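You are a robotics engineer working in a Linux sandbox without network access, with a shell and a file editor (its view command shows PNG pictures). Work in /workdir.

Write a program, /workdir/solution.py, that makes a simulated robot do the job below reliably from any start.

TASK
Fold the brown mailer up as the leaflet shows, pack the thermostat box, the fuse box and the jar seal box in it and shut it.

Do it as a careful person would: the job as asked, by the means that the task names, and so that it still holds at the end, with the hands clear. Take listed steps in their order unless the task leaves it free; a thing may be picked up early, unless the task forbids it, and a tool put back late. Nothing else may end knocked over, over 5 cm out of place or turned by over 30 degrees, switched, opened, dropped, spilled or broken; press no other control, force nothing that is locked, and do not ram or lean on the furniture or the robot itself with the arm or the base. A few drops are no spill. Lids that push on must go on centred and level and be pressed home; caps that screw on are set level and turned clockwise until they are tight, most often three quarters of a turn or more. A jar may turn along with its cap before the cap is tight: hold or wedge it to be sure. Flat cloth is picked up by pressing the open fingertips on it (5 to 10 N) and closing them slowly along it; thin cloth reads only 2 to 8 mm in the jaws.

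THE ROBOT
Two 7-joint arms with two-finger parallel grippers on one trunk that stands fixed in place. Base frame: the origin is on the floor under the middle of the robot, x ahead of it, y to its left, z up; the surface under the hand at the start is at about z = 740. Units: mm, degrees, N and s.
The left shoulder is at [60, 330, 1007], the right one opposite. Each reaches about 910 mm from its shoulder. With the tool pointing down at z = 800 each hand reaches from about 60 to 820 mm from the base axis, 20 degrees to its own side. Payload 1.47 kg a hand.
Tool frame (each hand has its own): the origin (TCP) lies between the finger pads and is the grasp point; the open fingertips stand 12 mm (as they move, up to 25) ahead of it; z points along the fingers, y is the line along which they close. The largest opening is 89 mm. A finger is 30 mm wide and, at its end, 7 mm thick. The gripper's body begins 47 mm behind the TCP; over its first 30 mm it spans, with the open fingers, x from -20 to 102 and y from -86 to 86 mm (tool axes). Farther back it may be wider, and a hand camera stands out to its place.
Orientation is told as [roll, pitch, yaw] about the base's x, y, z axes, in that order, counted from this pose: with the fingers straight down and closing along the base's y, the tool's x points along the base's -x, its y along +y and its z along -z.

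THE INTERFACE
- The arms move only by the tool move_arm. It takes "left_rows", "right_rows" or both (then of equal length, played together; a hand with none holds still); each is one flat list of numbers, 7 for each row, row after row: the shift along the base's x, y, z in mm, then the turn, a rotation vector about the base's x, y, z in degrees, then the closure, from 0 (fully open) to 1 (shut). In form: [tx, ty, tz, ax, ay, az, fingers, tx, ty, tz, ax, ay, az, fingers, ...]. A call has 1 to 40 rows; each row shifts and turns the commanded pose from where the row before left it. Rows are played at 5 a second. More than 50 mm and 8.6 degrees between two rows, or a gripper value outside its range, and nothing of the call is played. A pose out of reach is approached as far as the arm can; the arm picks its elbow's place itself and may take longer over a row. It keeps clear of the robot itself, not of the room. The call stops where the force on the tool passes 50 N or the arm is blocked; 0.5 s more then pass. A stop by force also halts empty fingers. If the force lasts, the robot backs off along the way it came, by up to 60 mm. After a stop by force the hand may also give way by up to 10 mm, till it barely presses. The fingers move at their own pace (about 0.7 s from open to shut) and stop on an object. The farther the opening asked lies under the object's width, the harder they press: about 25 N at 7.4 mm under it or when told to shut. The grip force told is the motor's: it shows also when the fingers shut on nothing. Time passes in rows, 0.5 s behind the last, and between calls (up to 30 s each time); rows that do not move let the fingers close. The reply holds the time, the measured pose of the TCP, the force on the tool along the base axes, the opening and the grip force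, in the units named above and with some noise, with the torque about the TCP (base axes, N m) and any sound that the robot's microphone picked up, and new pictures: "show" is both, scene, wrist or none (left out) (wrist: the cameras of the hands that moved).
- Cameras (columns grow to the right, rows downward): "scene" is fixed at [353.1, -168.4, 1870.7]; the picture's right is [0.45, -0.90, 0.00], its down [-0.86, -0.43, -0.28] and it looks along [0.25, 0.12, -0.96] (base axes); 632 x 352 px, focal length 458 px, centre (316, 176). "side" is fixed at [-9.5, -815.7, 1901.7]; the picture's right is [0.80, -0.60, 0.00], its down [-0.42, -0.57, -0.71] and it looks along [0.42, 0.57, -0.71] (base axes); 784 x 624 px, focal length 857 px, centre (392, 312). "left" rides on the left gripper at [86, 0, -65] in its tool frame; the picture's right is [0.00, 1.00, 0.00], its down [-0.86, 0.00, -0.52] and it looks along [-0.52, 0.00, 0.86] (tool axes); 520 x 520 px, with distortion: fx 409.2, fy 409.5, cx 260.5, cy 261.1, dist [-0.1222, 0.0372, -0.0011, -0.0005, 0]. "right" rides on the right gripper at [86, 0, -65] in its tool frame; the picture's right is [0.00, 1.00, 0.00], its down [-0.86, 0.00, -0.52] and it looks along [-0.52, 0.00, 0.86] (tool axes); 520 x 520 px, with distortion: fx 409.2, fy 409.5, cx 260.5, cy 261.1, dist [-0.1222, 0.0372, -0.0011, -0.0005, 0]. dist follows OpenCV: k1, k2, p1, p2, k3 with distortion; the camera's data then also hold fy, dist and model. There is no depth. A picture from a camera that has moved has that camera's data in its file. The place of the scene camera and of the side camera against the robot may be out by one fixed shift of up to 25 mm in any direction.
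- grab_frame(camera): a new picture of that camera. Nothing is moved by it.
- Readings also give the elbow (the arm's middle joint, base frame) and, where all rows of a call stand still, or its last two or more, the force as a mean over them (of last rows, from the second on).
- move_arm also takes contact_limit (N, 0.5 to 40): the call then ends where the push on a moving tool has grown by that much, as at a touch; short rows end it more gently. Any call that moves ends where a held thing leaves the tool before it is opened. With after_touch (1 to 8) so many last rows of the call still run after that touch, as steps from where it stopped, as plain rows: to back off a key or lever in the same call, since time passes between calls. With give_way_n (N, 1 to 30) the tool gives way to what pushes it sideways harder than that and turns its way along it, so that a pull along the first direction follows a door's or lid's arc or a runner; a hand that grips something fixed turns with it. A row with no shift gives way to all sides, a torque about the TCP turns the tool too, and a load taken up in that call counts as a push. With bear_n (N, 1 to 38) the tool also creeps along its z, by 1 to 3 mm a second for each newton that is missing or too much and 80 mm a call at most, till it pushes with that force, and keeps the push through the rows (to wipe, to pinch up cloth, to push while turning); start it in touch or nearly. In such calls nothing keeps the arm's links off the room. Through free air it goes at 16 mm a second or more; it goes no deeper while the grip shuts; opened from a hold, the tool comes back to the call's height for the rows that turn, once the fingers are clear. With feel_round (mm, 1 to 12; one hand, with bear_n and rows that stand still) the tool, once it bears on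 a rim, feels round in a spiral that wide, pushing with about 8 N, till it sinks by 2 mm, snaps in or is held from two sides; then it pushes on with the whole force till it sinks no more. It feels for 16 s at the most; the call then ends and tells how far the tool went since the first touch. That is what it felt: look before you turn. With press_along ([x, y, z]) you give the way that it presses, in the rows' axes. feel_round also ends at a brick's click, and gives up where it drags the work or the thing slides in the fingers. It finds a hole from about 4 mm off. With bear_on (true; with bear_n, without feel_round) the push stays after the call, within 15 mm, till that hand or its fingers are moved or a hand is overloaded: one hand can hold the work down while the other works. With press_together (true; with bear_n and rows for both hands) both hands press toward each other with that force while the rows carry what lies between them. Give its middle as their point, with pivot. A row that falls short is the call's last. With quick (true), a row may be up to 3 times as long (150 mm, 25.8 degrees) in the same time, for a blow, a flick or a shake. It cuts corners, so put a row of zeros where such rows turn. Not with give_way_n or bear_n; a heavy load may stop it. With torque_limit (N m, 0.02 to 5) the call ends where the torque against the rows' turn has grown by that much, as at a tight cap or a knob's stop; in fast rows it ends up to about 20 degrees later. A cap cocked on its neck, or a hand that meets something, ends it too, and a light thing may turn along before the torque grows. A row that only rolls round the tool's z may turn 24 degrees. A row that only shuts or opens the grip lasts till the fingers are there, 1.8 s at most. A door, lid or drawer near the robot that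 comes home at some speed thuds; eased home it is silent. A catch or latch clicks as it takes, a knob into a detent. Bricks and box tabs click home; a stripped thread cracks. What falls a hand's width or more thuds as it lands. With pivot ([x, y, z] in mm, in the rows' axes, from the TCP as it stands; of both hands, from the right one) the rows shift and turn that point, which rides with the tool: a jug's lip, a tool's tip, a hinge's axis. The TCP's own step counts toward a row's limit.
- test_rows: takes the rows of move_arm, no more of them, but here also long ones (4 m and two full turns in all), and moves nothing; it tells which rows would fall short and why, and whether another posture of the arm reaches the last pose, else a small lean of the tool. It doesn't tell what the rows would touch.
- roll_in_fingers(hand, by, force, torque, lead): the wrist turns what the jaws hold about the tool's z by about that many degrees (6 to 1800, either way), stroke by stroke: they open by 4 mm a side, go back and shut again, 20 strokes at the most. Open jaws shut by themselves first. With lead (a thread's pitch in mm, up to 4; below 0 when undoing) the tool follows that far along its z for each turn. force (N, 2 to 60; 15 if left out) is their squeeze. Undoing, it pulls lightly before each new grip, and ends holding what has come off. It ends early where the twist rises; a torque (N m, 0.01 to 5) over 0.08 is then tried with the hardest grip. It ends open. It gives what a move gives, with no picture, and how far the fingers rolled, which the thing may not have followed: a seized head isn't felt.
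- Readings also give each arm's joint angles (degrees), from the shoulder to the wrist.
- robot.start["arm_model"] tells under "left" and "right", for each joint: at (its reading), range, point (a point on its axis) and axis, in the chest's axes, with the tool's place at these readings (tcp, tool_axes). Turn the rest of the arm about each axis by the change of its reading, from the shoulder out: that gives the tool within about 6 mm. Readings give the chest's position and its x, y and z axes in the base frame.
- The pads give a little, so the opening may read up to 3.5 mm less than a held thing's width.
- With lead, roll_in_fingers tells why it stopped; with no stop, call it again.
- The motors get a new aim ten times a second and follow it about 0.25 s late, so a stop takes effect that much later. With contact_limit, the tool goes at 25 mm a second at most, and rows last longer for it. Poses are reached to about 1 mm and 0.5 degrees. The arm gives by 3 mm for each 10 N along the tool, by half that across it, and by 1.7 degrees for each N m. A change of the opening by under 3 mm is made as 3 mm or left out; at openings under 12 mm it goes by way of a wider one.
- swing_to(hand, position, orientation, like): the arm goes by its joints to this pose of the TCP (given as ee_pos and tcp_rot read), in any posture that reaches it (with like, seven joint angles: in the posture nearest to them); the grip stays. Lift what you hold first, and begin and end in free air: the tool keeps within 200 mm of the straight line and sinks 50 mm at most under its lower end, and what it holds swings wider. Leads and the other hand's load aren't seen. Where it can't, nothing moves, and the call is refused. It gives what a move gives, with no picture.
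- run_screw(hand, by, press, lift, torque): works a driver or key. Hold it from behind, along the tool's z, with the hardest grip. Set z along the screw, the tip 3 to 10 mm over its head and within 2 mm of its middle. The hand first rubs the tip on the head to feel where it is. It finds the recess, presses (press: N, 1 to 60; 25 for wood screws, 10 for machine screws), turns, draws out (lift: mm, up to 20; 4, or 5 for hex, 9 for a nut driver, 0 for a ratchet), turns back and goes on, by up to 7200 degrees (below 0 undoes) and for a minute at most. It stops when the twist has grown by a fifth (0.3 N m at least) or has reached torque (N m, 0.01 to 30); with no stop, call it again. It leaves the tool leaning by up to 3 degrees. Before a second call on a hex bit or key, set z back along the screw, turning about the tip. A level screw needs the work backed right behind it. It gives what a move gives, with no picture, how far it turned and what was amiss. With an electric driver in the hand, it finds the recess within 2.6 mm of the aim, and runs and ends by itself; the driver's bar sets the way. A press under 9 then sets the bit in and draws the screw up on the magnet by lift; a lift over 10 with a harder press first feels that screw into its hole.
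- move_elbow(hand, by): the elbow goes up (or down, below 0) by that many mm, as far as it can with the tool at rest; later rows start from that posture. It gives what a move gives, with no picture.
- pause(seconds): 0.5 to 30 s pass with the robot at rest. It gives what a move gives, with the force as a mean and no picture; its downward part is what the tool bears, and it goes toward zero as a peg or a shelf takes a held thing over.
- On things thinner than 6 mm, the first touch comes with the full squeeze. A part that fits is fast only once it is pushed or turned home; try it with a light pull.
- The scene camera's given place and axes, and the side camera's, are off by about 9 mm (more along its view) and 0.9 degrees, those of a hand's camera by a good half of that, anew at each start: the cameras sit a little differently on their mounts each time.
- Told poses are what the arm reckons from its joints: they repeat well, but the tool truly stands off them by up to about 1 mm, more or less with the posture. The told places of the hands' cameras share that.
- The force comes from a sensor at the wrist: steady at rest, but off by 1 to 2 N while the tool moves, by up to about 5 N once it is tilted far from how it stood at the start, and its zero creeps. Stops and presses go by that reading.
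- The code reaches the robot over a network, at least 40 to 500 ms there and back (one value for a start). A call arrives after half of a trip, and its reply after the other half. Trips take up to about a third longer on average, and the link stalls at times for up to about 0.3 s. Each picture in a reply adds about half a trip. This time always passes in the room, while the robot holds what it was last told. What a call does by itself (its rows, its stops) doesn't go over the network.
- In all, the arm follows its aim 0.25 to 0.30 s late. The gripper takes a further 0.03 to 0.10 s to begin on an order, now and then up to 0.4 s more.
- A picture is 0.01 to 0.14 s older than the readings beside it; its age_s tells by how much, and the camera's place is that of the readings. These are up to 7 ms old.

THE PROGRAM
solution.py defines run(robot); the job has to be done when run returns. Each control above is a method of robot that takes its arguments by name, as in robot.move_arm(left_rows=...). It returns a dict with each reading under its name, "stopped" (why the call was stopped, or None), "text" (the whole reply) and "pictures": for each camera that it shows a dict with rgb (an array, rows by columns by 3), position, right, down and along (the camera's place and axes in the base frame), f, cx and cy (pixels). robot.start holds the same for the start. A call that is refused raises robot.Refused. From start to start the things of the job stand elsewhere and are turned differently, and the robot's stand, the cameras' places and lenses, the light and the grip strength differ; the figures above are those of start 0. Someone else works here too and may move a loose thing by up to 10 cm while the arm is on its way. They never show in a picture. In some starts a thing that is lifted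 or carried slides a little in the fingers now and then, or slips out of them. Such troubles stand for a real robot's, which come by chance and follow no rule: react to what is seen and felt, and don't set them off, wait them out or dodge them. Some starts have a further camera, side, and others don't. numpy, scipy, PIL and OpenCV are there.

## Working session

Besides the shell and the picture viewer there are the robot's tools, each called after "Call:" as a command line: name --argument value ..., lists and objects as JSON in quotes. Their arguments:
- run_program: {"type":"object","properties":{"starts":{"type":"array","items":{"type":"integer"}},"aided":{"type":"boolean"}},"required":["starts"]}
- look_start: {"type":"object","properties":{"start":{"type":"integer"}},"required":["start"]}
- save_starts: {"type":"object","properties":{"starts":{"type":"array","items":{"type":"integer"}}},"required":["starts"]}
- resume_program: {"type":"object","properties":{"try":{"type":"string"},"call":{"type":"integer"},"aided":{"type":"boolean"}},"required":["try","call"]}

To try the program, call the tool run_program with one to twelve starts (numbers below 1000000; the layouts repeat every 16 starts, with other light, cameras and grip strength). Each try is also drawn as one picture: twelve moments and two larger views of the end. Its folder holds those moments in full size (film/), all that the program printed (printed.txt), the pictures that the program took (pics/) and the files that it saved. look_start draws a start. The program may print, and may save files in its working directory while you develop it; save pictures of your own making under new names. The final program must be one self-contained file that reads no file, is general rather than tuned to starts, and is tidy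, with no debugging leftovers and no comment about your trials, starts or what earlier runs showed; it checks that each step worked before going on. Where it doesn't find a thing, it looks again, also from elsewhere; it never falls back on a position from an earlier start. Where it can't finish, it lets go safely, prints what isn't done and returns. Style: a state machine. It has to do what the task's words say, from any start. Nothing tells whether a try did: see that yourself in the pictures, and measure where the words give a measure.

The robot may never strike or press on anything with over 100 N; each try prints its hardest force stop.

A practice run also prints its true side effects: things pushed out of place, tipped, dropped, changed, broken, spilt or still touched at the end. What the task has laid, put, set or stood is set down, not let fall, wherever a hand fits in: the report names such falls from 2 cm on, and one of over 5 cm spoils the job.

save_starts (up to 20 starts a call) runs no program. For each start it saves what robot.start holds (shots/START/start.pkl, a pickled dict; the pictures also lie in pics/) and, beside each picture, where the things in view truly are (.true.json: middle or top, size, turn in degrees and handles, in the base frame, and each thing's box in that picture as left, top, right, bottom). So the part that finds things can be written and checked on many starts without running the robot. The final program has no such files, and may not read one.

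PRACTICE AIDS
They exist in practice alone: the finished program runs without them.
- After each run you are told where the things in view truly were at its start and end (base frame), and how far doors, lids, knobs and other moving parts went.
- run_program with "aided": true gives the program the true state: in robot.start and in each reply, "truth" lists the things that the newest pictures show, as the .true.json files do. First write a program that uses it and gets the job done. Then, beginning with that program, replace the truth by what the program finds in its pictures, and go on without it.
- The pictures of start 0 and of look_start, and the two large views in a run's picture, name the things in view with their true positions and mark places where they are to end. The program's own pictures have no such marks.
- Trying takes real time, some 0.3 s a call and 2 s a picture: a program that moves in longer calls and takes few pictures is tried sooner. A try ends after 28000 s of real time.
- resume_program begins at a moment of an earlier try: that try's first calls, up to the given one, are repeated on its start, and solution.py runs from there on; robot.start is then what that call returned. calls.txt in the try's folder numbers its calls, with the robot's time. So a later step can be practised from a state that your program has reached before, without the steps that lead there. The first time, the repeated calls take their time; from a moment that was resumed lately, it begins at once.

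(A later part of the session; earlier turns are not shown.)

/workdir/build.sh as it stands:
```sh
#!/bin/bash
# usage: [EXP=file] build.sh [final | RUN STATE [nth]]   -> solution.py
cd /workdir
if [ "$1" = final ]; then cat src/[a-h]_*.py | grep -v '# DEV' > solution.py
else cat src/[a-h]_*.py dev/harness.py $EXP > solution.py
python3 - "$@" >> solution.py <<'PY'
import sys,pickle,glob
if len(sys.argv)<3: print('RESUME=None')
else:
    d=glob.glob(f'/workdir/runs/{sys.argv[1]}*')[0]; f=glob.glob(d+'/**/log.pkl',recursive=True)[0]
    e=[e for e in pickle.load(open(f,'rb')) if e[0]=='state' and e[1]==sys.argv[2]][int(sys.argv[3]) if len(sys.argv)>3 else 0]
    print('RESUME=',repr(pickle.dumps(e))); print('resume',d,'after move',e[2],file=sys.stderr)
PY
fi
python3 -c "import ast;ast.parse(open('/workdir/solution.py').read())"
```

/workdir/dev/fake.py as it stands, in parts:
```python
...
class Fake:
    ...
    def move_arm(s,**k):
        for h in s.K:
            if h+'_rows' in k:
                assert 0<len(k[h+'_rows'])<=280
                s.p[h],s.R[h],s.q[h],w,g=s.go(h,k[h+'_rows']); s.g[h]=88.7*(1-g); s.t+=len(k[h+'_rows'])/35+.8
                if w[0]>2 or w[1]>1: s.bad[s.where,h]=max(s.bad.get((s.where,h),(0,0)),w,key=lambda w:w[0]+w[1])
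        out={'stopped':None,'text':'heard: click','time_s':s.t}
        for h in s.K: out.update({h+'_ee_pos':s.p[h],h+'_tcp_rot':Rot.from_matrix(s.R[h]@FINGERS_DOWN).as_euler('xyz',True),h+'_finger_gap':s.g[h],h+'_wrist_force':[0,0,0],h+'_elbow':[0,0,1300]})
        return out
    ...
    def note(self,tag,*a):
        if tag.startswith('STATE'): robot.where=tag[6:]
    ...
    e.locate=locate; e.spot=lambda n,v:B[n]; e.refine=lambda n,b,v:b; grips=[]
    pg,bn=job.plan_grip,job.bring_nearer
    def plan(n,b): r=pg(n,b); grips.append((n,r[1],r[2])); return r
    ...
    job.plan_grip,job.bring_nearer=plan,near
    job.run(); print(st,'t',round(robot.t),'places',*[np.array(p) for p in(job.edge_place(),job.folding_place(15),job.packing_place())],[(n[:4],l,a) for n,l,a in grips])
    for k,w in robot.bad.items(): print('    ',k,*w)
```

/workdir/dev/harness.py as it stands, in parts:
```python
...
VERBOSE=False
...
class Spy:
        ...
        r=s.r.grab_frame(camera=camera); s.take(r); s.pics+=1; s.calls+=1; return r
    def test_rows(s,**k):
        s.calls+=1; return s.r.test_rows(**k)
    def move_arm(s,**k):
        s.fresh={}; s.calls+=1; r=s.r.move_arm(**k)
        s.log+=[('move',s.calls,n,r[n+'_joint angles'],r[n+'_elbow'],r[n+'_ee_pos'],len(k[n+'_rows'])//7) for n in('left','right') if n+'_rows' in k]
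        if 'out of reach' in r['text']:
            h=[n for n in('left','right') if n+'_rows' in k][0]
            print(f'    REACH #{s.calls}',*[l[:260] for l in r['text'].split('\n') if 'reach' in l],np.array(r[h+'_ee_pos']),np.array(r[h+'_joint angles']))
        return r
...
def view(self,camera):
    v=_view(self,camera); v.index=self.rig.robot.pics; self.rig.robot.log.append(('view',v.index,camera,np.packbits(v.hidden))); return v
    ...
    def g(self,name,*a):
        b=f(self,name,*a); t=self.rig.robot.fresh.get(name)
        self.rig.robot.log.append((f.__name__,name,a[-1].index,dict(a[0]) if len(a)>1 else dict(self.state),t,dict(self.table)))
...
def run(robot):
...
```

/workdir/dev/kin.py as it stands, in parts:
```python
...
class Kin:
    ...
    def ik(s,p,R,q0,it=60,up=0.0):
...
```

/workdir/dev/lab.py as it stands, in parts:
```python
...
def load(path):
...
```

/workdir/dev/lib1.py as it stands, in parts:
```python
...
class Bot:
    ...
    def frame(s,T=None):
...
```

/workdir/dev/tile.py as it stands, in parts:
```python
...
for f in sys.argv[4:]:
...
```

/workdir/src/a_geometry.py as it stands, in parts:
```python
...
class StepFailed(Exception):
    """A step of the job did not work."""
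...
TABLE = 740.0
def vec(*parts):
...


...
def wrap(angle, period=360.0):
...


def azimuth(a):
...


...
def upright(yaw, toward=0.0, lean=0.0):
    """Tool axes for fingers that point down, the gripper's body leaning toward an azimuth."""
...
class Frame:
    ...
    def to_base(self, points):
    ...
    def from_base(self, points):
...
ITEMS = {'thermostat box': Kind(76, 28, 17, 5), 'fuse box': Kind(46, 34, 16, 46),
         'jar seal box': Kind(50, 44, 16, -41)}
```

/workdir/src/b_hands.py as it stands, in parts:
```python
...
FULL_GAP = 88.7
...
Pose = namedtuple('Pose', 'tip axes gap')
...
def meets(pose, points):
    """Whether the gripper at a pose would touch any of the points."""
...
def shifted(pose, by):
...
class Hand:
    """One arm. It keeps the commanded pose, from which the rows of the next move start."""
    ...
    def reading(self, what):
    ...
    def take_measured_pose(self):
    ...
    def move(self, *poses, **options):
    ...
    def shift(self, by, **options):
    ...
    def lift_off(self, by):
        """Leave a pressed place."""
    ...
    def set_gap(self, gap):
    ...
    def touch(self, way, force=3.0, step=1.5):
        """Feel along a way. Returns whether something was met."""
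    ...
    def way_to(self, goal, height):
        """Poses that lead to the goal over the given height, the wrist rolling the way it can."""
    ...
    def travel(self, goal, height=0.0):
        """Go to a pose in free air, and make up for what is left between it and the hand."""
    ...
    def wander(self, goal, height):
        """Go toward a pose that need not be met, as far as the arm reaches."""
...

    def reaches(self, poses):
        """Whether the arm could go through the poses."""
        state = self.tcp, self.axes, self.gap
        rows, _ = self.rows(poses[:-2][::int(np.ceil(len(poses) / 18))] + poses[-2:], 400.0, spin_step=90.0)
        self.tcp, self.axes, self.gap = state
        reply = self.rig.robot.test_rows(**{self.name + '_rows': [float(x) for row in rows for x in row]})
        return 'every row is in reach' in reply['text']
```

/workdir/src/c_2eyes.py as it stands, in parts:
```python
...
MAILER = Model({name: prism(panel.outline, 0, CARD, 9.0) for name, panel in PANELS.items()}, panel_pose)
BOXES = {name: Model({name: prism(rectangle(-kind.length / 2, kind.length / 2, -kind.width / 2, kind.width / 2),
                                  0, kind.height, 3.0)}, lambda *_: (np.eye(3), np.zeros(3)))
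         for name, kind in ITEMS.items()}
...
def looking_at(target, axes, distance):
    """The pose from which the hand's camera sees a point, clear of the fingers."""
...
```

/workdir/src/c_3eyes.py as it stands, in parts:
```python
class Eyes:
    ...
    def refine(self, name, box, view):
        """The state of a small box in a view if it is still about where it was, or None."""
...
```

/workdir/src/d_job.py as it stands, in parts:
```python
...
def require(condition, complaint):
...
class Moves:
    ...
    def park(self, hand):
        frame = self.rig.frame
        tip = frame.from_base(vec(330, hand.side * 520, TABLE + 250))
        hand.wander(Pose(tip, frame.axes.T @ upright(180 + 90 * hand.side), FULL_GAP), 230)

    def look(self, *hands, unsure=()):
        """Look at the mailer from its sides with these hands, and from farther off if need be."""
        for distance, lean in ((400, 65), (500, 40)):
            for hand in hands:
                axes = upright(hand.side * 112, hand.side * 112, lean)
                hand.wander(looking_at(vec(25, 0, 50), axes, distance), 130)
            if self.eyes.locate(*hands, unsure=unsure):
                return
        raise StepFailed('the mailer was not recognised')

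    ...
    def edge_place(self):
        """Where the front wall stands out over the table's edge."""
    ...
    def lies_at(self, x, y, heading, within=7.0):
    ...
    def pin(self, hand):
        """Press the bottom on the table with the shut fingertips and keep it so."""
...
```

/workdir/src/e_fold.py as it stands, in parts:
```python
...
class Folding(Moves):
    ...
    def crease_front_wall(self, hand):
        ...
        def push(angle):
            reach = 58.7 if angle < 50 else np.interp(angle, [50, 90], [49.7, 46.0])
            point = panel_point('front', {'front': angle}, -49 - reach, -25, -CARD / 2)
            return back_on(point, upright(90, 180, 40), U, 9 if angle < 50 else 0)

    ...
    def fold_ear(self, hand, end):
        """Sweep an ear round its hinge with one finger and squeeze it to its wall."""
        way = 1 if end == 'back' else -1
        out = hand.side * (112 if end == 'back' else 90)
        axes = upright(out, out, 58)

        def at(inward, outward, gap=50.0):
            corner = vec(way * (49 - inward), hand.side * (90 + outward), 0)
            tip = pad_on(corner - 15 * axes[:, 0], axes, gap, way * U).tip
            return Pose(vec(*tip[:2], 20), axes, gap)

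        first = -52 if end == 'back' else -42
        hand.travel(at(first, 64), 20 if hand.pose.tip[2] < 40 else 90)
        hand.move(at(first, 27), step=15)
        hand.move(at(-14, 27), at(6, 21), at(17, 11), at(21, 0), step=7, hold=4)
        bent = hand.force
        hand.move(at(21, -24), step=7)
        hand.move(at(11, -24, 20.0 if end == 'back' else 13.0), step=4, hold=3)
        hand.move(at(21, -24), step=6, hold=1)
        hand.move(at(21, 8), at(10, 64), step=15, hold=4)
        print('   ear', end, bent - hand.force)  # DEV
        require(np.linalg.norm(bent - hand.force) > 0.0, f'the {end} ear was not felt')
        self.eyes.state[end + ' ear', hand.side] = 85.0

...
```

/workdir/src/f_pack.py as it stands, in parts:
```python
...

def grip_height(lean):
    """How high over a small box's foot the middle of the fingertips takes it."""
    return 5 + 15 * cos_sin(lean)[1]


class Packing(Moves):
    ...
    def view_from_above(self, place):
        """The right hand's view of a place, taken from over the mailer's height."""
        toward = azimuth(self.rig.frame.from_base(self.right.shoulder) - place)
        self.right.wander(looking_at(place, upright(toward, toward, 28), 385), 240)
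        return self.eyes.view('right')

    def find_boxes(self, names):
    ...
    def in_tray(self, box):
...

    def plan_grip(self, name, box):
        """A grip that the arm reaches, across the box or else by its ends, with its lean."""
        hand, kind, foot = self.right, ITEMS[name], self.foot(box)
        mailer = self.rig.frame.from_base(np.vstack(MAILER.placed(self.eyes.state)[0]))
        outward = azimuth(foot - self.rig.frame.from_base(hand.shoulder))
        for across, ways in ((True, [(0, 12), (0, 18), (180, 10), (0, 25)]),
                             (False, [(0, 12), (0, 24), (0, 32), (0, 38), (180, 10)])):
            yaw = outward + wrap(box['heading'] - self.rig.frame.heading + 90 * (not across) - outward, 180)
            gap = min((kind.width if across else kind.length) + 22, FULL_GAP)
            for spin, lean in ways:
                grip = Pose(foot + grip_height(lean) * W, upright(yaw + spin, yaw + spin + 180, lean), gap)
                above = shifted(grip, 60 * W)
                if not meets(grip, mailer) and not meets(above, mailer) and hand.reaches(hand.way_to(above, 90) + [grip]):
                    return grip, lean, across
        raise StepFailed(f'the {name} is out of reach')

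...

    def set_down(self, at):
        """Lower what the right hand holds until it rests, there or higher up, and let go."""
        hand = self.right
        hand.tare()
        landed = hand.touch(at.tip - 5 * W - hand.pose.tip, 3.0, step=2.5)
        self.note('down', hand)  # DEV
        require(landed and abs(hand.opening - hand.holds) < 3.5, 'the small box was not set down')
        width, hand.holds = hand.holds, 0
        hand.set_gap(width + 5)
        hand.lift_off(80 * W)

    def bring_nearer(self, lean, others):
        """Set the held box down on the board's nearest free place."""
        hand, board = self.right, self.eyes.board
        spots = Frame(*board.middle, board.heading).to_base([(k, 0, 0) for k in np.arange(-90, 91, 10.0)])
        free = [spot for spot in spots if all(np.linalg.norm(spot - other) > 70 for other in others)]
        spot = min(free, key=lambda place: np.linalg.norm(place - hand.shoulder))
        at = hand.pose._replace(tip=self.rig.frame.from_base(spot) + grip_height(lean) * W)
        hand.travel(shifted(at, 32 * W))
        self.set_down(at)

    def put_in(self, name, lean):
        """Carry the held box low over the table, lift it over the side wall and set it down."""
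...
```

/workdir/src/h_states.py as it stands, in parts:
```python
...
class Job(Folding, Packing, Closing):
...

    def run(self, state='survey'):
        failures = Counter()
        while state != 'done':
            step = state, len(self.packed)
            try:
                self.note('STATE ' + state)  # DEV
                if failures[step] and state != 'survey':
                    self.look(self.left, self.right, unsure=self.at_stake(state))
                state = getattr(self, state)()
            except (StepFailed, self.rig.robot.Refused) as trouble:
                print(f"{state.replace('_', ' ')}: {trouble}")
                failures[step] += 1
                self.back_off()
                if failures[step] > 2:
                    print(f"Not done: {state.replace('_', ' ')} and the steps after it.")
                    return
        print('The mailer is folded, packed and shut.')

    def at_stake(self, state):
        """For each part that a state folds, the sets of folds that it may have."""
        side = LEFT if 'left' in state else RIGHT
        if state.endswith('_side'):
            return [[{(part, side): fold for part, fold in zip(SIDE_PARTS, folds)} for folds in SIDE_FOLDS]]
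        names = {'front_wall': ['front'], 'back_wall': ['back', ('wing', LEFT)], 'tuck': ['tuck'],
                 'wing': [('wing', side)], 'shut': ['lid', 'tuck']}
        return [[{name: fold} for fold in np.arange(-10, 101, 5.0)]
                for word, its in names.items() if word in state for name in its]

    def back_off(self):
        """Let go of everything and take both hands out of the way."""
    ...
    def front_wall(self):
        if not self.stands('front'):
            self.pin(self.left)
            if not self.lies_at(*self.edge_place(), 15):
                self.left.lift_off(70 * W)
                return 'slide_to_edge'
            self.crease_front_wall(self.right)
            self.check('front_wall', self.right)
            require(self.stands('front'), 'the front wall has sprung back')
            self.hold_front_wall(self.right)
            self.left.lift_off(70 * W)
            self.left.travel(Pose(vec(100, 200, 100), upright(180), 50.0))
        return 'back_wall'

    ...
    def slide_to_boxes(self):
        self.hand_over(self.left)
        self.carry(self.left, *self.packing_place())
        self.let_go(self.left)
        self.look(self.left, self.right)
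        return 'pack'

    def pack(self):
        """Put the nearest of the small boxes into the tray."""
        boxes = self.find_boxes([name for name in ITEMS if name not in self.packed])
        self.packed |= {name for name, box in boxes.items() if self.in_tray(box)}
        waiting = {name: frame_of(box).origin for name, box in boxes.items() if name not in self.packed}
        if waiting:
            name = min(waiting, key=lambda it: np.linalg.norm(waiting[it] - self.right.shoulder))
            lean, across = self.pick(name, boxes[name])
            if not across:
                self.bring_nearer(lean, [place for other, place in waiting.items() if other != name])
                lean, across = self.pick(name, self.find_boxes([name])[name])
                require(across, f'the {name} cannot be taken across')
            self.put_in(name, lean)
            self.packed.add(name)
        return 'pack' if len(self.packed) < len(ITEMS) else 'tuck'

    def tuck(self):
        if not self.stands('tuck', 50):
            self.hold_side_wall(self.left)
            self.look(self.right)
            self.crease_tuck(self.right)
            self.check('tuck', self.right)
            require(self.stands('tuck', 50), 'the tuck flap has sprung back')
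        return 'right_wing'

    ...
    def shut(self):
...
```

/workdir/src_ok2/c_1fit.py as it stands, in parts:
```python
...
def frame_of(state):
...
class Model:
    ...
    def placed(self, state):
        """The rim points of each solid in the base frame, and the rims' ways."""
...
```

```bash
cd /workdir
sed -n '/STATE right_ears/,$p' runs/058_start0/full.txt | cut -c1-170; echo; head -24 runs/058_start13/full.txt | cut -c1-170
```

```text
STATE right_ears t=245 #110 
    see p29 sl [547.1 206.2  33.5] err [-0.9  0.2 -0.5] 0.80 eRF=-1/-16
pinch t=263 #116 l [-55.8  29.6  30.5] F [-0.9  1.7 -0.8] gap 2.7 
    see p31 sr [553.9 207.1  15.4] err [-2.1  2.1 -0.6] 0.83 eRF=-1/-16
   ear back [ 1.  -2.8 -0.3]
   ear front [-0.4 -1.3  0.2]
STATE left_ears t=301 #134 
    see p33 sr [554.9 205.   14.8] err [-0.1  1.  -0.2] 0.95 
pinch t=320 #143 r [-50.5 -29.6  31.1] F [ 0.4 -0.4 -0.2] gap 2.7 
    see p35 sl [557.3 205.   15. ] err [ 0.3  1.  -0. ] 0.92 
   ear back [ 0.6  1.8 -0.5]
   ear front [-0.7  1.1  0.1]
STATE left_side t=363 #161 
    see p37 sl [557.1 205.4  15. ] err [1.1 1.4 0. ] 0.94 eLB=85/80
rolled t=394 #173 l [-1.9 89.1 32. ] F [-1.7  1.   2.7] gap 10.3 
pressed t=404 #179 l [-2.6 86.2 66.2] F [-5.5  1.4 16.4] gap 0.0 ['heard: click']
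    see p39 sl [557.  204.9  14.8] err [ 1.   0.9 -0.2] 0.96 LO=88 LT=94/85 LI=85/94
STATE right_side t=411 #183 
    see p41 sl [556.8 203.8  14.9] err [ 0.8 -0.2 -0.1] 0.96 LT=94/85 LI=85/94
pinch t=431 #192 l [-50.5  29.6  31.5] F [ 0.6 -0.6  0. ] gap 2.7 
    see p43 sr [555.3 206.1  14.5] err [-1.7  2.1 -0.5] 0.95 LT=94/85 LI=85/94
rolled t=468 #205 r [  0.5 -91.2  36.3] F [-2.1 -4.9  9. ] gap 10.3 
pressed t=479 #211 r [ -1.3 -87.1  63.9] F [-1.1 -0.8 16.3] gap 0.0 ['heard: click']
    see p45 sr [554.7 206.   14.3] err [-1.3  3.  -0.7] 0.95 RO=89 RT=94 RI=85/90 LT=94/85 LI=85/94
STATE slide_to_boxes t=485 #215 
    see p47 slr [570.6 114.2   3. ] err [-0.4  2.2  0. ] 0.91 RT=94/89 RI=85/90 LT=94/85 LI=85/94
STATE pack t=503 #224 
    spot thermostat box p50 [ 723.5 -323.8  750.    49.7] 0.62 [-0.5  1.2 -0.3]
    spot fuse box p50 [ 660.6 -271.4  750.1   49.7] 0.73 [-2.4  1.6 -0.3]
    spot jar seal box p50 [ 600.5 -219.5  750.1   49.7] 1.00 [-1.5  2.5 -0.3]
    refine jar seal box p51 [ 600.5 -219.5  750.1   49.5] 1.00 [-1.5  2.5 -0.5]
pack: the right hand stopped: stopped in row 6 (right hand): the force on the tool changed by as much as was asked; the commanded pose now lies on the row's line, as far 
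STATE pack t=539 #238 
    see p52 slr [570.8 114.3   3.2] err [-0.2  2.3  0.2] 0.93 RT=94/89 RI=85/90 LT=94/85 LI=85/94
    spot thermostat box p55 [ 724.3 -323.9  750.    49.7] 0.63 [ 0.3  1.1 -0.3]
    spot fuse box p55 [ 660.9 -271.1  750.1   48.9] 0.70 [-2.1  1.9 -1.1]
    spot jar seal box p55 [ 617.9 -246.1  750.1   49.6] 1.00 [-0.1  1.9 -0.4]
    refine jar seal box p56 [ 617.7 -245.1  750.1   49.2] 1.00 [-0.3  2.9 -0.8]
pack: the right hand stopped: stopped in row 5 (right hand): the force on the tool changed by as much as was asked; the commanded pose now lies on the row's line, as far 
STATE pack t=592 #258 
    see p57 slr [570.8 114.4   3.2] err [-0.2  2.4  0.2] 0.94 RT=94/89 RI=85/90 LT=94/85 LI=85/94
    spot thermostat box p60 [ 724.4 -323.9  750.    49.6] 0.62 [ 0.4  1.1 -0.4]
    spot fuse box p60 [ 660.8 -271.1  750.1   49.5] 0.65 [-2.2  1.9 -0.5]
    spot jar seal box p60 [ 617.8 -246.   750.1   49.1] 0.94 [-0.2  2.  -0.9]
    refine jar seal box p61 [ 617.7 -244.8  750.1   49.2] 1.00 [-0.3  3.2 -0.8]
pack: the right hand stopped: stopped in row 6 (right hand): the force on the tool changed by as much as was asked; the commanded pose now lies on the row's line, as far 
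Not done: pack and the steps after it.

STATE survey t=0 #0 
    calib [653.3 239.3  -1.7] err [-1.7  0.3 -0.7] 0.00 
    edge 545.3 [ 711.  -156.7  268.7  128.9   83. ]
STATE slide_to_edge t=43 #17 
    see p9 sl [652.8 238.2  -1.5] err [-2.2 -0.8 -0.5] 0.97 
    see p11 sl [611.7 214.   10.4] err [-1.3  1.  -0.6] 0.94 
STATE front_wall t=68 #31 
    see p13 sl [610.6 213.3  10.5] err [-2.4  0.3 -0.5] 0.96 
pin t=86 #42 l [23.7 35.5  3.3] F [-1.7  0.7 21.9] gap 0.0 
front 153 t=104 #46 r [-14.8 -25.7  21.8] F [-0.1  0.  -0.1] gap 0.0 
    see p15 sr [611.9 213.5  10.8] err [-3.1  0.5 -0.2] 0.94 F=11/0 eLF=-8/0
front wall: the front wall has sprung back
STATE front_wall t=140 #57 
    see p17 slr [607.2 215.4  10.9] err [-1.8  0.4 -0.1] 0.90 F=10 eRF=-13/0 eLF=-5/0
    see p20 sl [606.5 215.   10.9] err [-2.5  0.  -0.1] 0.93 F=9/0 eLF=-5/0
pin t=176 #74 l [23.7 35.4  3.5] F [-1.   0.2 22.5] gap 0.0 
front 152 t=196 #78 r [-15.1 -25.1  21.8] F [ 0.2 -0.1  0.3] gap 0.0 
    see p22 sr [608.6 214.8  11.1] err [-2.4 -0.2  0.1] 0.93 F=11/0 eLF=-9/0
front wall: the front wall has sprung back
STATE front_wall t=228 #89 
    see p24 slr [603.2 216.7  11.2] err [-1.8  0.7  0.2] 0.89 F=8 eRF=-12/0 eLF=-4/0
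    see p27 sl [602.5 216.4  11.3] err [-2.5  0.4  0.3] 0.93 F=7/0 eLF=-4/0
pin t=263 #105 l [23.4 35.1  3.3] F [-0.2 -0.4 22.5] gap 0.0 
front 152 t=282 #109 r [-14.9 -24.9  22.2] F [0.2 0.4 0.2] gap 0.0 
```

```bash
cd /workdir && cat > dev/joints.py <<'E'
import sys,pickle,glob,numpy as np
np.set_printoptions(precision=0,suppress=True,linewidth=200)
log=pickle.load(open(glob.glob(f'/workdir/runs/{sys.argv[1]}*/log.pkl')[0],'rb')); last={}
for e in log:
    if e[0]=='state': print('--',e[1],end=' ')
    if e[0]=='move' and e[2][0] in sys.argv[2]:
        q=np.array(e[3])
        if e[2] not in last or np.abs(q-last[e[2]])[:3].max()>float(sys.argv[3]): print(f'#{e[1]}',e[2][0],q.astype(int).tolist(),'el',np.array(e[4]).astype(int).tolist(),'tcp',np.array(e[5]).astype(int).tolist()); last[e[2]]=q
E
python3 dev/joints.py 058_start0 r 20
```

```text
-- survey #9 r [29, -10, 9, 137, 3, 31, -64] el [51, -325, 1304] tcp [432, -28, 961]
#12 r [36, 12, 3, 107, -2, 35, -3] el [151, -259, 1281] tcp [541, 66, 985]
#16 r [4, -35, -32, 137, -18, 74, 72] el [-69, -369, 1271] tcp [329, -519, 1001]
-- slide_to_edge -- front_wall #57 r [-60, -47, 124, 125, 5, 6, 153] el [-17, -103, 1182] tcp [372, 148, 787]
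#60 r [-83, -52, 133, 108, 7, 6, 142] el [69, -73, 1157] tcp [486, 171, 787]
#64 r [-61, -41, 118, 122, 6, 12, 145] el [-2, -121, 1210] tcp [408, 154, 857]
#65 r [-113, 2, 133, 132, 87, 49, -122] el [103, -324, 1300] tcp [492, -18, 996]
#68 r [-95, -35, 135, 105, 60, 45, 82] el [118, -135, 1224] tcp [465, 131, 843]
-- back_wall #107 r [-128, -15, 138, 115, 84, 71, -122] el [160, -262, 1279] tcp [551, -23, 995]
-- right_ears #121 r [-143, -68, 148, 64, 102, 67, -116] el [308, -179, 1073] tcp [713, 55, 771]
#128 r [-130, -43, 143, 111, 90, 80, -146] el [233, -172, 1189] tcp [490, 1, 772]
-- left_ears #138 r [-99, -51, 122, 89, 70, 65, 77] el [141, -93, 1168] tcp [516, 136, 843]
-- left_side -- right_side #194 r [-113, -16, 123, 118, 90, 69, -121] el [144, -244, 1279] tcp [552, -16, 995]
#197 r [-127, -46, 135, 107, 103, 69, -56] el [235, -165, 1182] tcp [610, -45, 793]
#201 r [-102, -47, 130, 98, 86, 42, -27] el [148, -105, 1179] tcp [570, 111, 828]
#213 r [-111, -15, 123, 119, 91, 67, -121] el [140, -247, 1281] tcp [549, -14, 996]
-- slide_to_boxes #221 r [-108, 9, 120, 135, 82, 45, -122] el [96, -365, 1300] tcp [520, -100, 995]
-- pack #225 r [-141, 7, 148, 123, -7, 35, 5] el [80, -348, 1303] tcp [599, -275, 1036]
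#228 r [-136, -23, 143, 116, 34, 39, 114] el [195, -245, 1258] tcp [598, -222, 837]
#235 r [-152, 46, 132, 135, -32, 82, 86] el [-89, -450, 1235] tcp [328, -520, 1000]
-- pack #240 r [-75, 82, 92, 137, -62, 23, -22] el [182, -597, 1045] tcp [520, -100, 995]
#244 r [-87, 35, 106, 119, -51, 51, 34] el [118, -485, 1252] tcp [599, -275, 1037]
#247 r [-40, 31, 49, 114, -24, 38, 152] el [225, -417, 1239] tcp [615, -249, 836]
#255 r [-67, -33, 26, 137, 14, 72, 40] el [35, -209, 1277] tcp [328, -519, 1001]
-- pack #260 r [-13, -4, 21, 135, 88, 54, -123] el [87, -316, 1303] tcp [522, -101, 995]
#264 r [-34, -8, 38, 123, 9, 36, -7] el [77, -301, 1302] tcp [599, -276, 1036]
#267 r [-19, 23, 26, 114, -3, 35, 138] el [219, -359, 1256] tcp [615, -248, 837]
#274 r [-38, -28, 2, 138, 1, 70, 53] el [-13, -269, 1289] tcp [328, -520, 1001]
```

```bash
cd /workdir
python3 - <<'E'
def sub(f,a,b):
    s=open(f).read(); assert s.count(a)==1,(f,a,s.count(a)); open(f,'w').write(s.replace(a,b))
f='src/e_fold.py'
sub(f,"np.interp(angle, [50, 90], [49.7, 46.0])","np.interp(angle, [50, 90], [41.7, 45.0])")
sub(f,"U, 9 if angle < 50 else 0)","U, 17 if angle < 50 else 0)")
sub(f,'''        print('   ear', end, bent - hand.force)  # DEV
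        require(np.linalg.norm(bent - hand.force) > 0.0, f'the {end} ear was not felt')
''','''        print('   ear', end, bent - hand.force)  # DEV
        require(hand.side * (bent - hand.force)[1] > 0.4, f'the {end} ear was not felt')
''')
f='src/b_hands.py'
sub(f,'''    def reaches(self, poses):''','''    def unwind(self):
        """Turn the shoulder's joints back, with the tool at rest, if they have wound up."""
        joints, robot = self.reading('joint angles'), self.rig.robot
        bearing = self.bearing(self.pose) + self.rig.frame.heading
        if abs(joints[0] - bearing) < 60 and abs(joints[2]) < 60:
            return
        try:
            self.rig.reply = robot.swing_to(
                hand=self.name, position=self.reading('ee_pos').tolist(),
                orientation=self.reading('tcp_rot').tolist(), like=[float(bearing), 10.0, 0.0, *joints[3:].tolist()])
        except robot.Refused as refusal:
            print(f'the {self.name} arm keeps its posture: {refusal}')
        self.take_measured_pose()

    def reaches(self, poses):''')
f='src/d_job.py'
sub(f,"                hand.wander(looking_at(vec(25, 0, 50), axes, distance), 130)\n","                hand.wander(looking_at(vec(25, 0, 50), axes, distance), 130)\n                hand.unwind()\n")
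f='src/f_pack.py'
a=open(f).read(); i=a.index("    def plan_grip("); j=a.index("    def set_down(")
a=a[:i]+'''    def rim(self, model, state):
        return self.rig.frame.from_base(np.vstack(model.placed(state)[0]))

    def grips(self, name, box, across):
        """Grips across a small box or by its ends, the more upright ones first."""
        kind, foot = ITEMS[name], self.foot(box)
        width = kind.width if across else kind.length
        outward = azimuth(foot - self.rig.frame.from_base(self.right.shoulder))
        yaw = outward + wrap(box['heading'] - self.rig.frame.heading + 90 * (not across) - outward, 180)
        for spin, lean in [(0, 12), (0, 18), (180, 10), (0, 25)] + [(0, 32), (0, 38)] * (not across):
            axes = upright(yaw + spin, yaw + spin + 180, lean)
            pose = Pose(foot + grip_height(lean) * W, axes, min(width + 16, FULL_GAP))
            yield Grip(name, pose, lean, width, across)

    def choose_grip(self, boxes):
        """A free grip in reach, across the nearest box that has one, or else by a box's ends."""
        hand, mailer = self.right, self.rim(MAILER, self.eyes.state)
        names = sorted(boxes, key=lambda name: np.linalg.norm(frame_of(boxes[name]).origin - hand.shoulder))
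        for across, name in itertools.product((True, False), names):
            others = [self.rim(BOXES[other], boxes[other]) for other in names if other != name]
            for grip in self.grips(name, boxes[name], across):
                above = shifted(grip.pose, 60 * W)
                if not (any(tips_meet(grip.pose, points) for points in others) or meets(grip.pose, mailer)
                        or meets(above, mailer)) and hand.reaches(hand.way_to(above, 90) + [grip.pose]):
                    return grip
        raise StepFailed('no small box can be taken')

    def pick(self, grip, box):
        """Take a small box. Returns whether it was still there to be taken."""
        hand = self.right
        hand.travel(shifted(grip.pose, 60 * W), 90)
        seen = self.eyes.refine(grip.name, box, self.eyes.view('right'))
        if not seen or np.linalg.norm(self.foot(seen) - self.foot(box)) > 7:
            return False
        pose = shifted(grip.pose, (self.foot(seen) - self.foot(box)) * (U + V))
        hand.move(shifted(pose, 60 * W), shifted(pose, 22 * W), hold=2)
        if not hand.touch(-22 * W, 5.0, step=4.0):
            hand.move(pose._replace(gap=grip.width - 5), hold=3)
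            self.note('gripped', hand)  # DEV
            if abs(hand.opening - grip.width) < 3.5:
                hand.holds = grip.width
                hand.shift(32 * W, step=10)
                return True
            hand.set_gap(pose.gap)
        hand.lift_off(60 * W)
        return False

'''+a[j:]
a=a.replace('''def grip_height(lean):''','''Grip = namedtuple('Grip', 'name pose lean width across')


def tips_meet(pose, points):
    """Whether any of the points lies between the fingertips or under them."""
    x, y, _ = np.abs((points - pose.tip) @ pose.axes).T
    return bool(np.any((x < 18) & (y < pose.gap / 2 + 11)))


def grip_height(lean):''')
a=a.replace("upright(toward, toward, 28), 385), 240)\n","upright(toward, toward, 28), 385), 240)\n        self.right.unwind()\n")
a=a.replace('''        hand, board = self.right, self.eyes.board
''','''        hand, board = self.right, self.eyes.board
        require(board, 'the board was not found')
''')
open(f,'w').write(a)
f='src/h_states.py'
a=open(f).read(); i=a.index("    def pack(self):"); j=a.index("    def tuck(self):")
a=a[:i]+'''    def pack(self):
        """Put one small box into the tray, or first to a place where it can be taken across."""
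        boxes = self.find_boxes([name for name in ITEMS if name not in self.packed])
        self.packed |= {name for name, box in boxes.items() if self.in_tray(box)}
        waiting = {name: box for name, box in boxes.items() if name not in self.packed}
        if waiting:
            grip = self.choose_grip(waiting)
            if not self.pick(grip, waiting.pop(grip.name)):
                print(f'pack: the {grip.name} is not where it was seen')
            elif grip.across:
                self.put_in(grip.name, grip.lean)
                self.packed.add(grip.name)
            else:
                self.bring_nearer(grip.lean, [frame_of(box).origin for box in waiting.values()])
        return 'pack' if len(self.packed) < len(ITEMS) else 'tuck'

'''+a[j:]
i=a.index("    def run(self"); j=a.index("    def at_stake(")
a=a[:i]+'''    def run(self, state='survey'):
        tries, failed = Counter(), False
        while state != 'done':
            tries[state, len(self.packed)] += 1
            if tries[state, len(self.packed)] > (7 if state == 'pack' else 4):
                self.back_off()
                print(f"Not done: {state.replace('_', ' ')} and the steps after it.")
                return
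            try:
                self.note('STATE ' + state)  # DEV
                if failed and state != 'survey':
                    self.look(self.left, self.right, unsure=self.at_stake(state))
                state, failed = getattr(self, state)(), False
            except (StepFailed, self.rig.robot.Refused) as trouble:
                print(f"{state.replace('_', ' ')}: {trouble}")
                failed = True
                self.back_off()
        print('The mailer is folded, packed and shut.')

'''+a[j:]
a=a.replace('''            self.pin(self.left)
            if not self.lies_at(*self.edge_place(), 15):
''','''            self.look(self.left, self.right)
            self.pin(self.left)
            if not self.lies_at(*self.edge_place(), 14):
''')
open(f,'w').write(a)
sub('dev/harness.py',"    def test_rows(s,**k):","""    def swing_to(s,**k):
        s.calls+=1; r=s.r.swing_to(**k); h=k['hand']; print('    SWING',h,f"t={r['time_s']:.0f}",np.array(k['like']),'->',np.array(r[h+'_joint angles']),np.array(r[h+'_ee_pos'])-k['position'],r['stopped'])
        s.log.append(('move',s.calls,h,r[h+'_joint angles'],r[h+'_elbow'],r[h+'_ee_pos'],0)); return r
    def test_rows(s,**k):""")
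f='dev/fake.py'
a=open(f).read(); i=a.index("    pg,bn=job"); j=a.index("    job.run()")
a=a[:i]+'''    pg,bn=job.choose_grip,job.bring_nearer
    def plan(b): r=pg(b); grips.append((r.name,r.lean,r.across)); return r
    def near(lean,o):
        bn(lean,o); n=grips[-1][0]; p=job.rig.frame.to_base(job.right.pose.tip); B[n].update(x=p[0],y=p[1])
    job.choose_grip,job.bring_nearer=plan,near
    Hand.touch=lambda s,way,*a,**k:(s.shift(way),False)[1]; Hand.opening=property(lambda s:robot.g[s.name]+(5 if robot.where=='pack' else 0))
'''+a[j:]
a=a.replace("h+'_elbow':[0,0,1300]}","h+'_elbow':[0,0,1300],h+'_joint angles':s.q[h]}").replace("    def test_rows(s,**k):","""    def swing_to(s,hand,position,orientation,like):
        q,e,a=s.K[hand].ik(s.p[hand],s.R[hand],np.array(like),150)
        if e<2 and a<1: s.q[hand]=q
        return s.move_arm()
    def test_rows(s,**k):""")
open(f,'w').write(a)
E
./build.sh; python3 dev/fake.py 0 1 4 2>&1 | grep -v '  ear' | cut -c1-200; python3 dev/joints.py 058_start0 l 35
```

```text
The mailer is folded, packed and shut.
0 t 701 places [517 200  12] [555 205  15] [570 115   3] [('jar ', 12, True), ('fuse', 12, True), ('ther', 12, True)]
     ('back_wall', 'left') 6 1 [  39.  118. -100.  115.  154.  167. -175.] [497. 301. 794.]
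The mailer is folded, packed and shut.
1 t 718 places [564 200  12] [563 205  15] [570 115   3] [('jar ', 12, True), ('fuse', 18, True), ('ther', 32, False), ('ther', 12, True)]
The mailer is folded, packed and shut.
4 t 707 places [513 200  12] [555 205  15] [570 115   3] [('ther', 12, True), ('fuse', 12, True), ('jar ', 12, False), ('jar ', 12, True)]
     ('back_wall', 'left') 6 1 [  39.  118. -100.  115.  154.  167. -175.] [497. 301. 794.]
-- survey #2 l [33, -8, -15, 132, -5, 41, -130] el [72, 339, 1303] tcp [510, 185, 959]
-- slide_to_edge #18 l [22, 33, -17, 105, 14, 42, -25] el [254, 265, 1223] tcp [619, 267, 776]
#31 l [33, -63, -71, 152, 8, 47, -87] el [-124, 511, 1155] tcp [409, 395, 995]
#34 l [33, 17, -33, 135, 17, 32, -5] el [183, 284, 1275] tcp [497, 344, 776]
#43 l [34, -66, -72, 153, 3, 46, -84] el [-127, 519, 1137] tcp [409, 394, 995]
-- front_wall #46 l [126, -29, -125, 134, 15, 25, -6] el [193, 442, 1247] tcp [525, 251, 785]
-- back_wall #78 l [106, 26, -152, 152, 76, 86, -129] el [57, 236, 1289] tcp [425, 383, 996]
#82 l [131, -41, -147, 105, 38, 47, -30] el [232, 481, 1197] tcp [629, 387, 798]
#88 l [96, -71, -120, 117, 30, 56, -139] el [135, 609, 1072] tcp [541, 326, 826]
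#106 l [13, -46, -50, 159, 42, 46, -108] el [-112, 413, 1234] tcp [406, 377, 990]
-- right_ears #111 l [-2, -7, 25, 157, 49, 5, 96] el [71, 308, 1304] tcp [453, 216, 841]
-- left_ears #145 l [3, -21, -41, 146, 58, 65, -122] el [-8, 367, 1294] tcp [442, 394, 996]
#148 l [2, 43, -33, 111, 94, 75, -144] el [294, 349, 1190] tcp [618, 416, 771]
-- left_side #162 l [6, -21, -43, 146, 58, 64, -122] el [-9, 375, 1292] tcp [444, 394, 995]
#165 l [1, 23, -39, 135, 82, 68, -76] el [214, 361, 1260] tcp [480, 451, 793]
#170 l [63, 19, -50, 143, 33, 8, 0] el [153, 232, 1272] tcp [524, 288, 793]
#175 l [100, 19, -86, 145, 16, 18, 15] el [93, 220, 1280] tcp [506, 278, 843]
#181 l [108, 17, -153, 144, 71, 84, -130] el [69, 284, 1301] tcp [443, 395, 994]
-- right_side #187 l [89, 27, -88, 137, 66, 54, 59] el [115, 192, 1265] tcp [490, 248, 843]
-- slide_to_boxes #220 l [107, 7, -136, 135, 72, 80, -130] el [94, 318, 1302] tcp [498, 322, 996]
-- pack #238 l [74, 53, -129, 134, 38, 86, 17] el [156, 134, 1210] tcp [330, 520, 1001]
-- pack #239 l [104, 8, -133, 135, 72, 81, -129] el [94, 313, 1302] tcp [498, 323, 995]
#258 l [71, 56, -128, 134, 40, 88, 15] el [169, 129, 1198] tcp [329, 519, 1001]
-- pack #259 l [103, 8, -132, 135, 72, 81, -129] el [96, 311, 1302] tcp [499, 323, 995]
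#277 l [71, 56, -128, 134, 40, 89, 15] el [171, 127, 1195] tcp [329, 520, 1001]
```

```bash
cd /workdir && python3 dev/tile.py v/a.png 4 400 $(for i in 0 1 2 3 4 5 6 7 8 9 10 11 12 13 14 15; do echo shots/$i/pics/*scene.png; done) && python3 -c "
import cv2; print(cv2.imread('/workdir/v/a.png').shape)"
```

```text
(888, 1600, 3)
```

View /workdir/v/a.png

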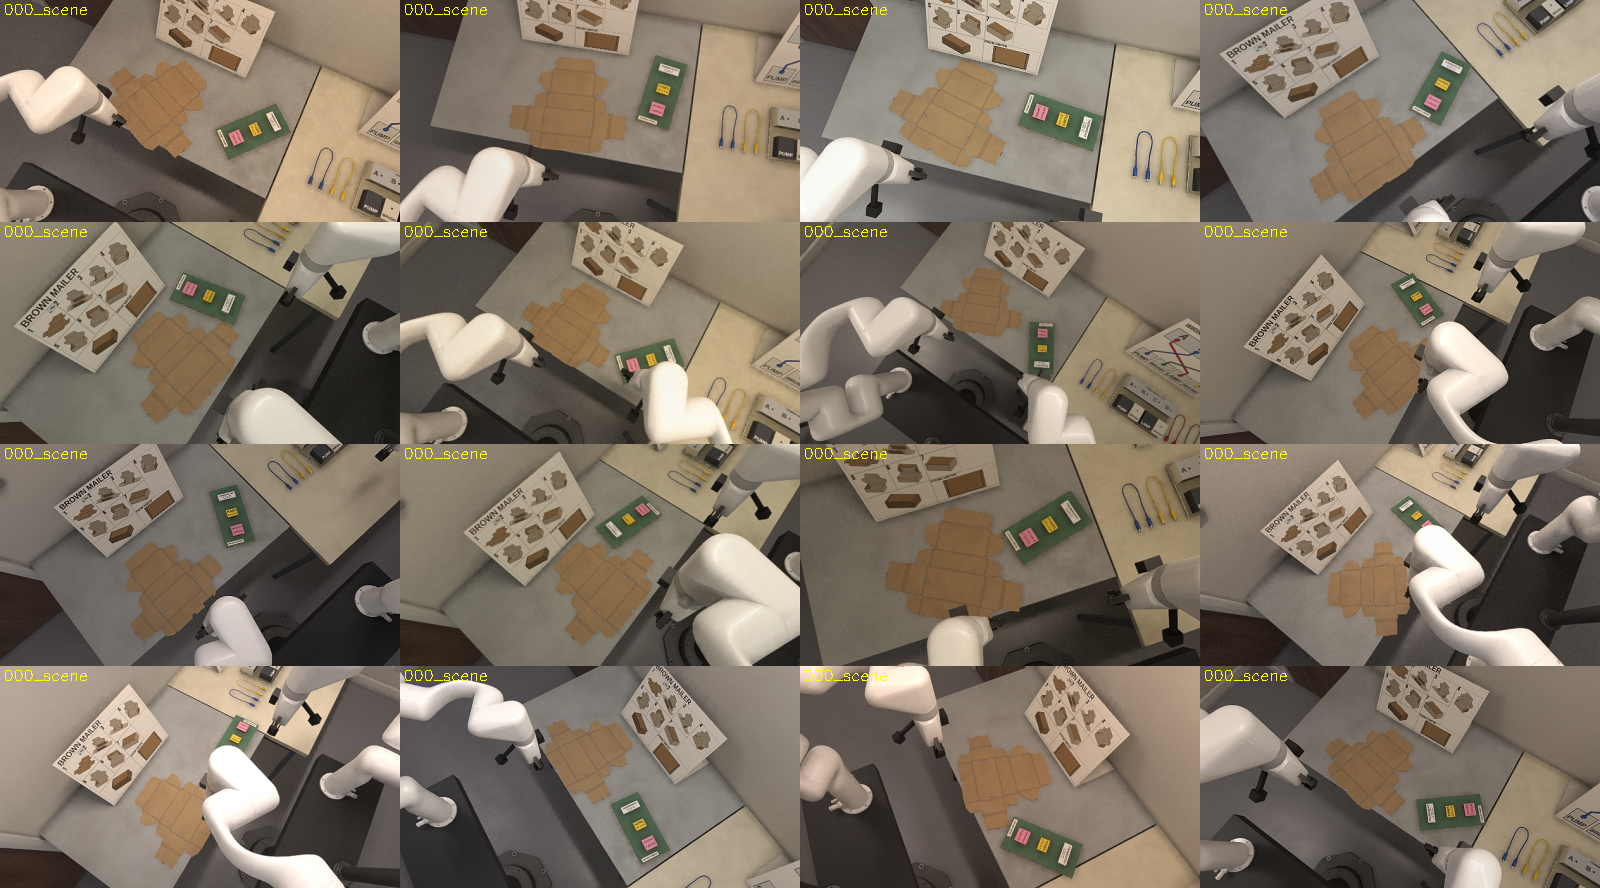

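```bash
cd /workdir && python3 - <<'E'
def sub(f,a,b):
    s=open(f).read(); assert s.count(a)==1,(f,a,s.count(a)); open(f,'w').write(s.replace(a,b))
f='src/d_job.py'
sub(f,"                axes = upright(hand.side * 112, hand.side * 112, lean)\n                hand.wander(looking_at(vec(25, 0, 50), axes, distance), 130)","                out = 96 if hand is self.left else -112\n                hand.wander(looking_at(vec(25, 0, 50), upright(out, out, lean), distance), 130)")
sub(f,"vec(330, hand.side * 520, TABLE + 250)","vec(420, hand.side * 540, TABLE + 250)")
E
./build.sh; python3 dev/fake.py 0 13 3 2>&1 | grep -v '  ear' | cut -c1-200
```

```text
The mailer is folded, packed and shut.
0 t 704 places [517 200  12] [555 205  15] [570 115   3] [('jar ', 12, True), ('fuse', 12, True), ('ther', 12, True)]
     ('back_wall', 'left') 0 3 [  -5.   50.  -28.  108.   81.  112. -175.] [525. 320. 814.]
pack: no small box can be taken
pack: no small box can be taken
pack: no small box can be taken
pack: no small box can be taken
pack: no small box can be taken
pack: no small box can be taken
pack: no small box can be taken
Not done: pack and the steps after it.
13 t 690 places [612 215  12] [611 235  15] [607 140   3] []
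     ('back_wall', 'left') 0 3 [ -18.   52.  -13.   92.   71.  103. -175.] [574. 346. 811.]
     ('right_ears', 'right') 108 4 [ 12. 109. 138.  32.  91. -59. 119.] [724. 108. 772.]
     ('left_ears', 'right') 97 137 [ 30.  90. 102.  27.  90. -80. 175.] [573. 184. 794.]
     ('left_side', 'right') 94 135 [ 32.  90. 102.  23.  90. -79. 175.] [573. 184. 794.]
     ('right_side', 'right') 95 138 [ 28.  91. 103.  31.  90. -79. 175.] [573. 184. 794.]
     ('slide_to_boxes', 'right') 1265 141 [ 175.  109.  114.   -3.  148.  -73. -175.] [595.  -8. 996.]
     ('pack', 'right') 1203 174 [ 175.   95.  112.   -3.  175.  -95. -175.] [ 659. -166. 1037.]
The mailer is folded, packed and shut.
3 t 694 places [607 200  12] [606 210  15] [602 115   3] [('jar ', 12, True), ('fuse', 12, True), ('ther', 12, True)]
     ('back_wall', 'left') 0 3 [ -21.   49.   -5.   98.   69.   97. -175.] [569. 316. 811.]
```

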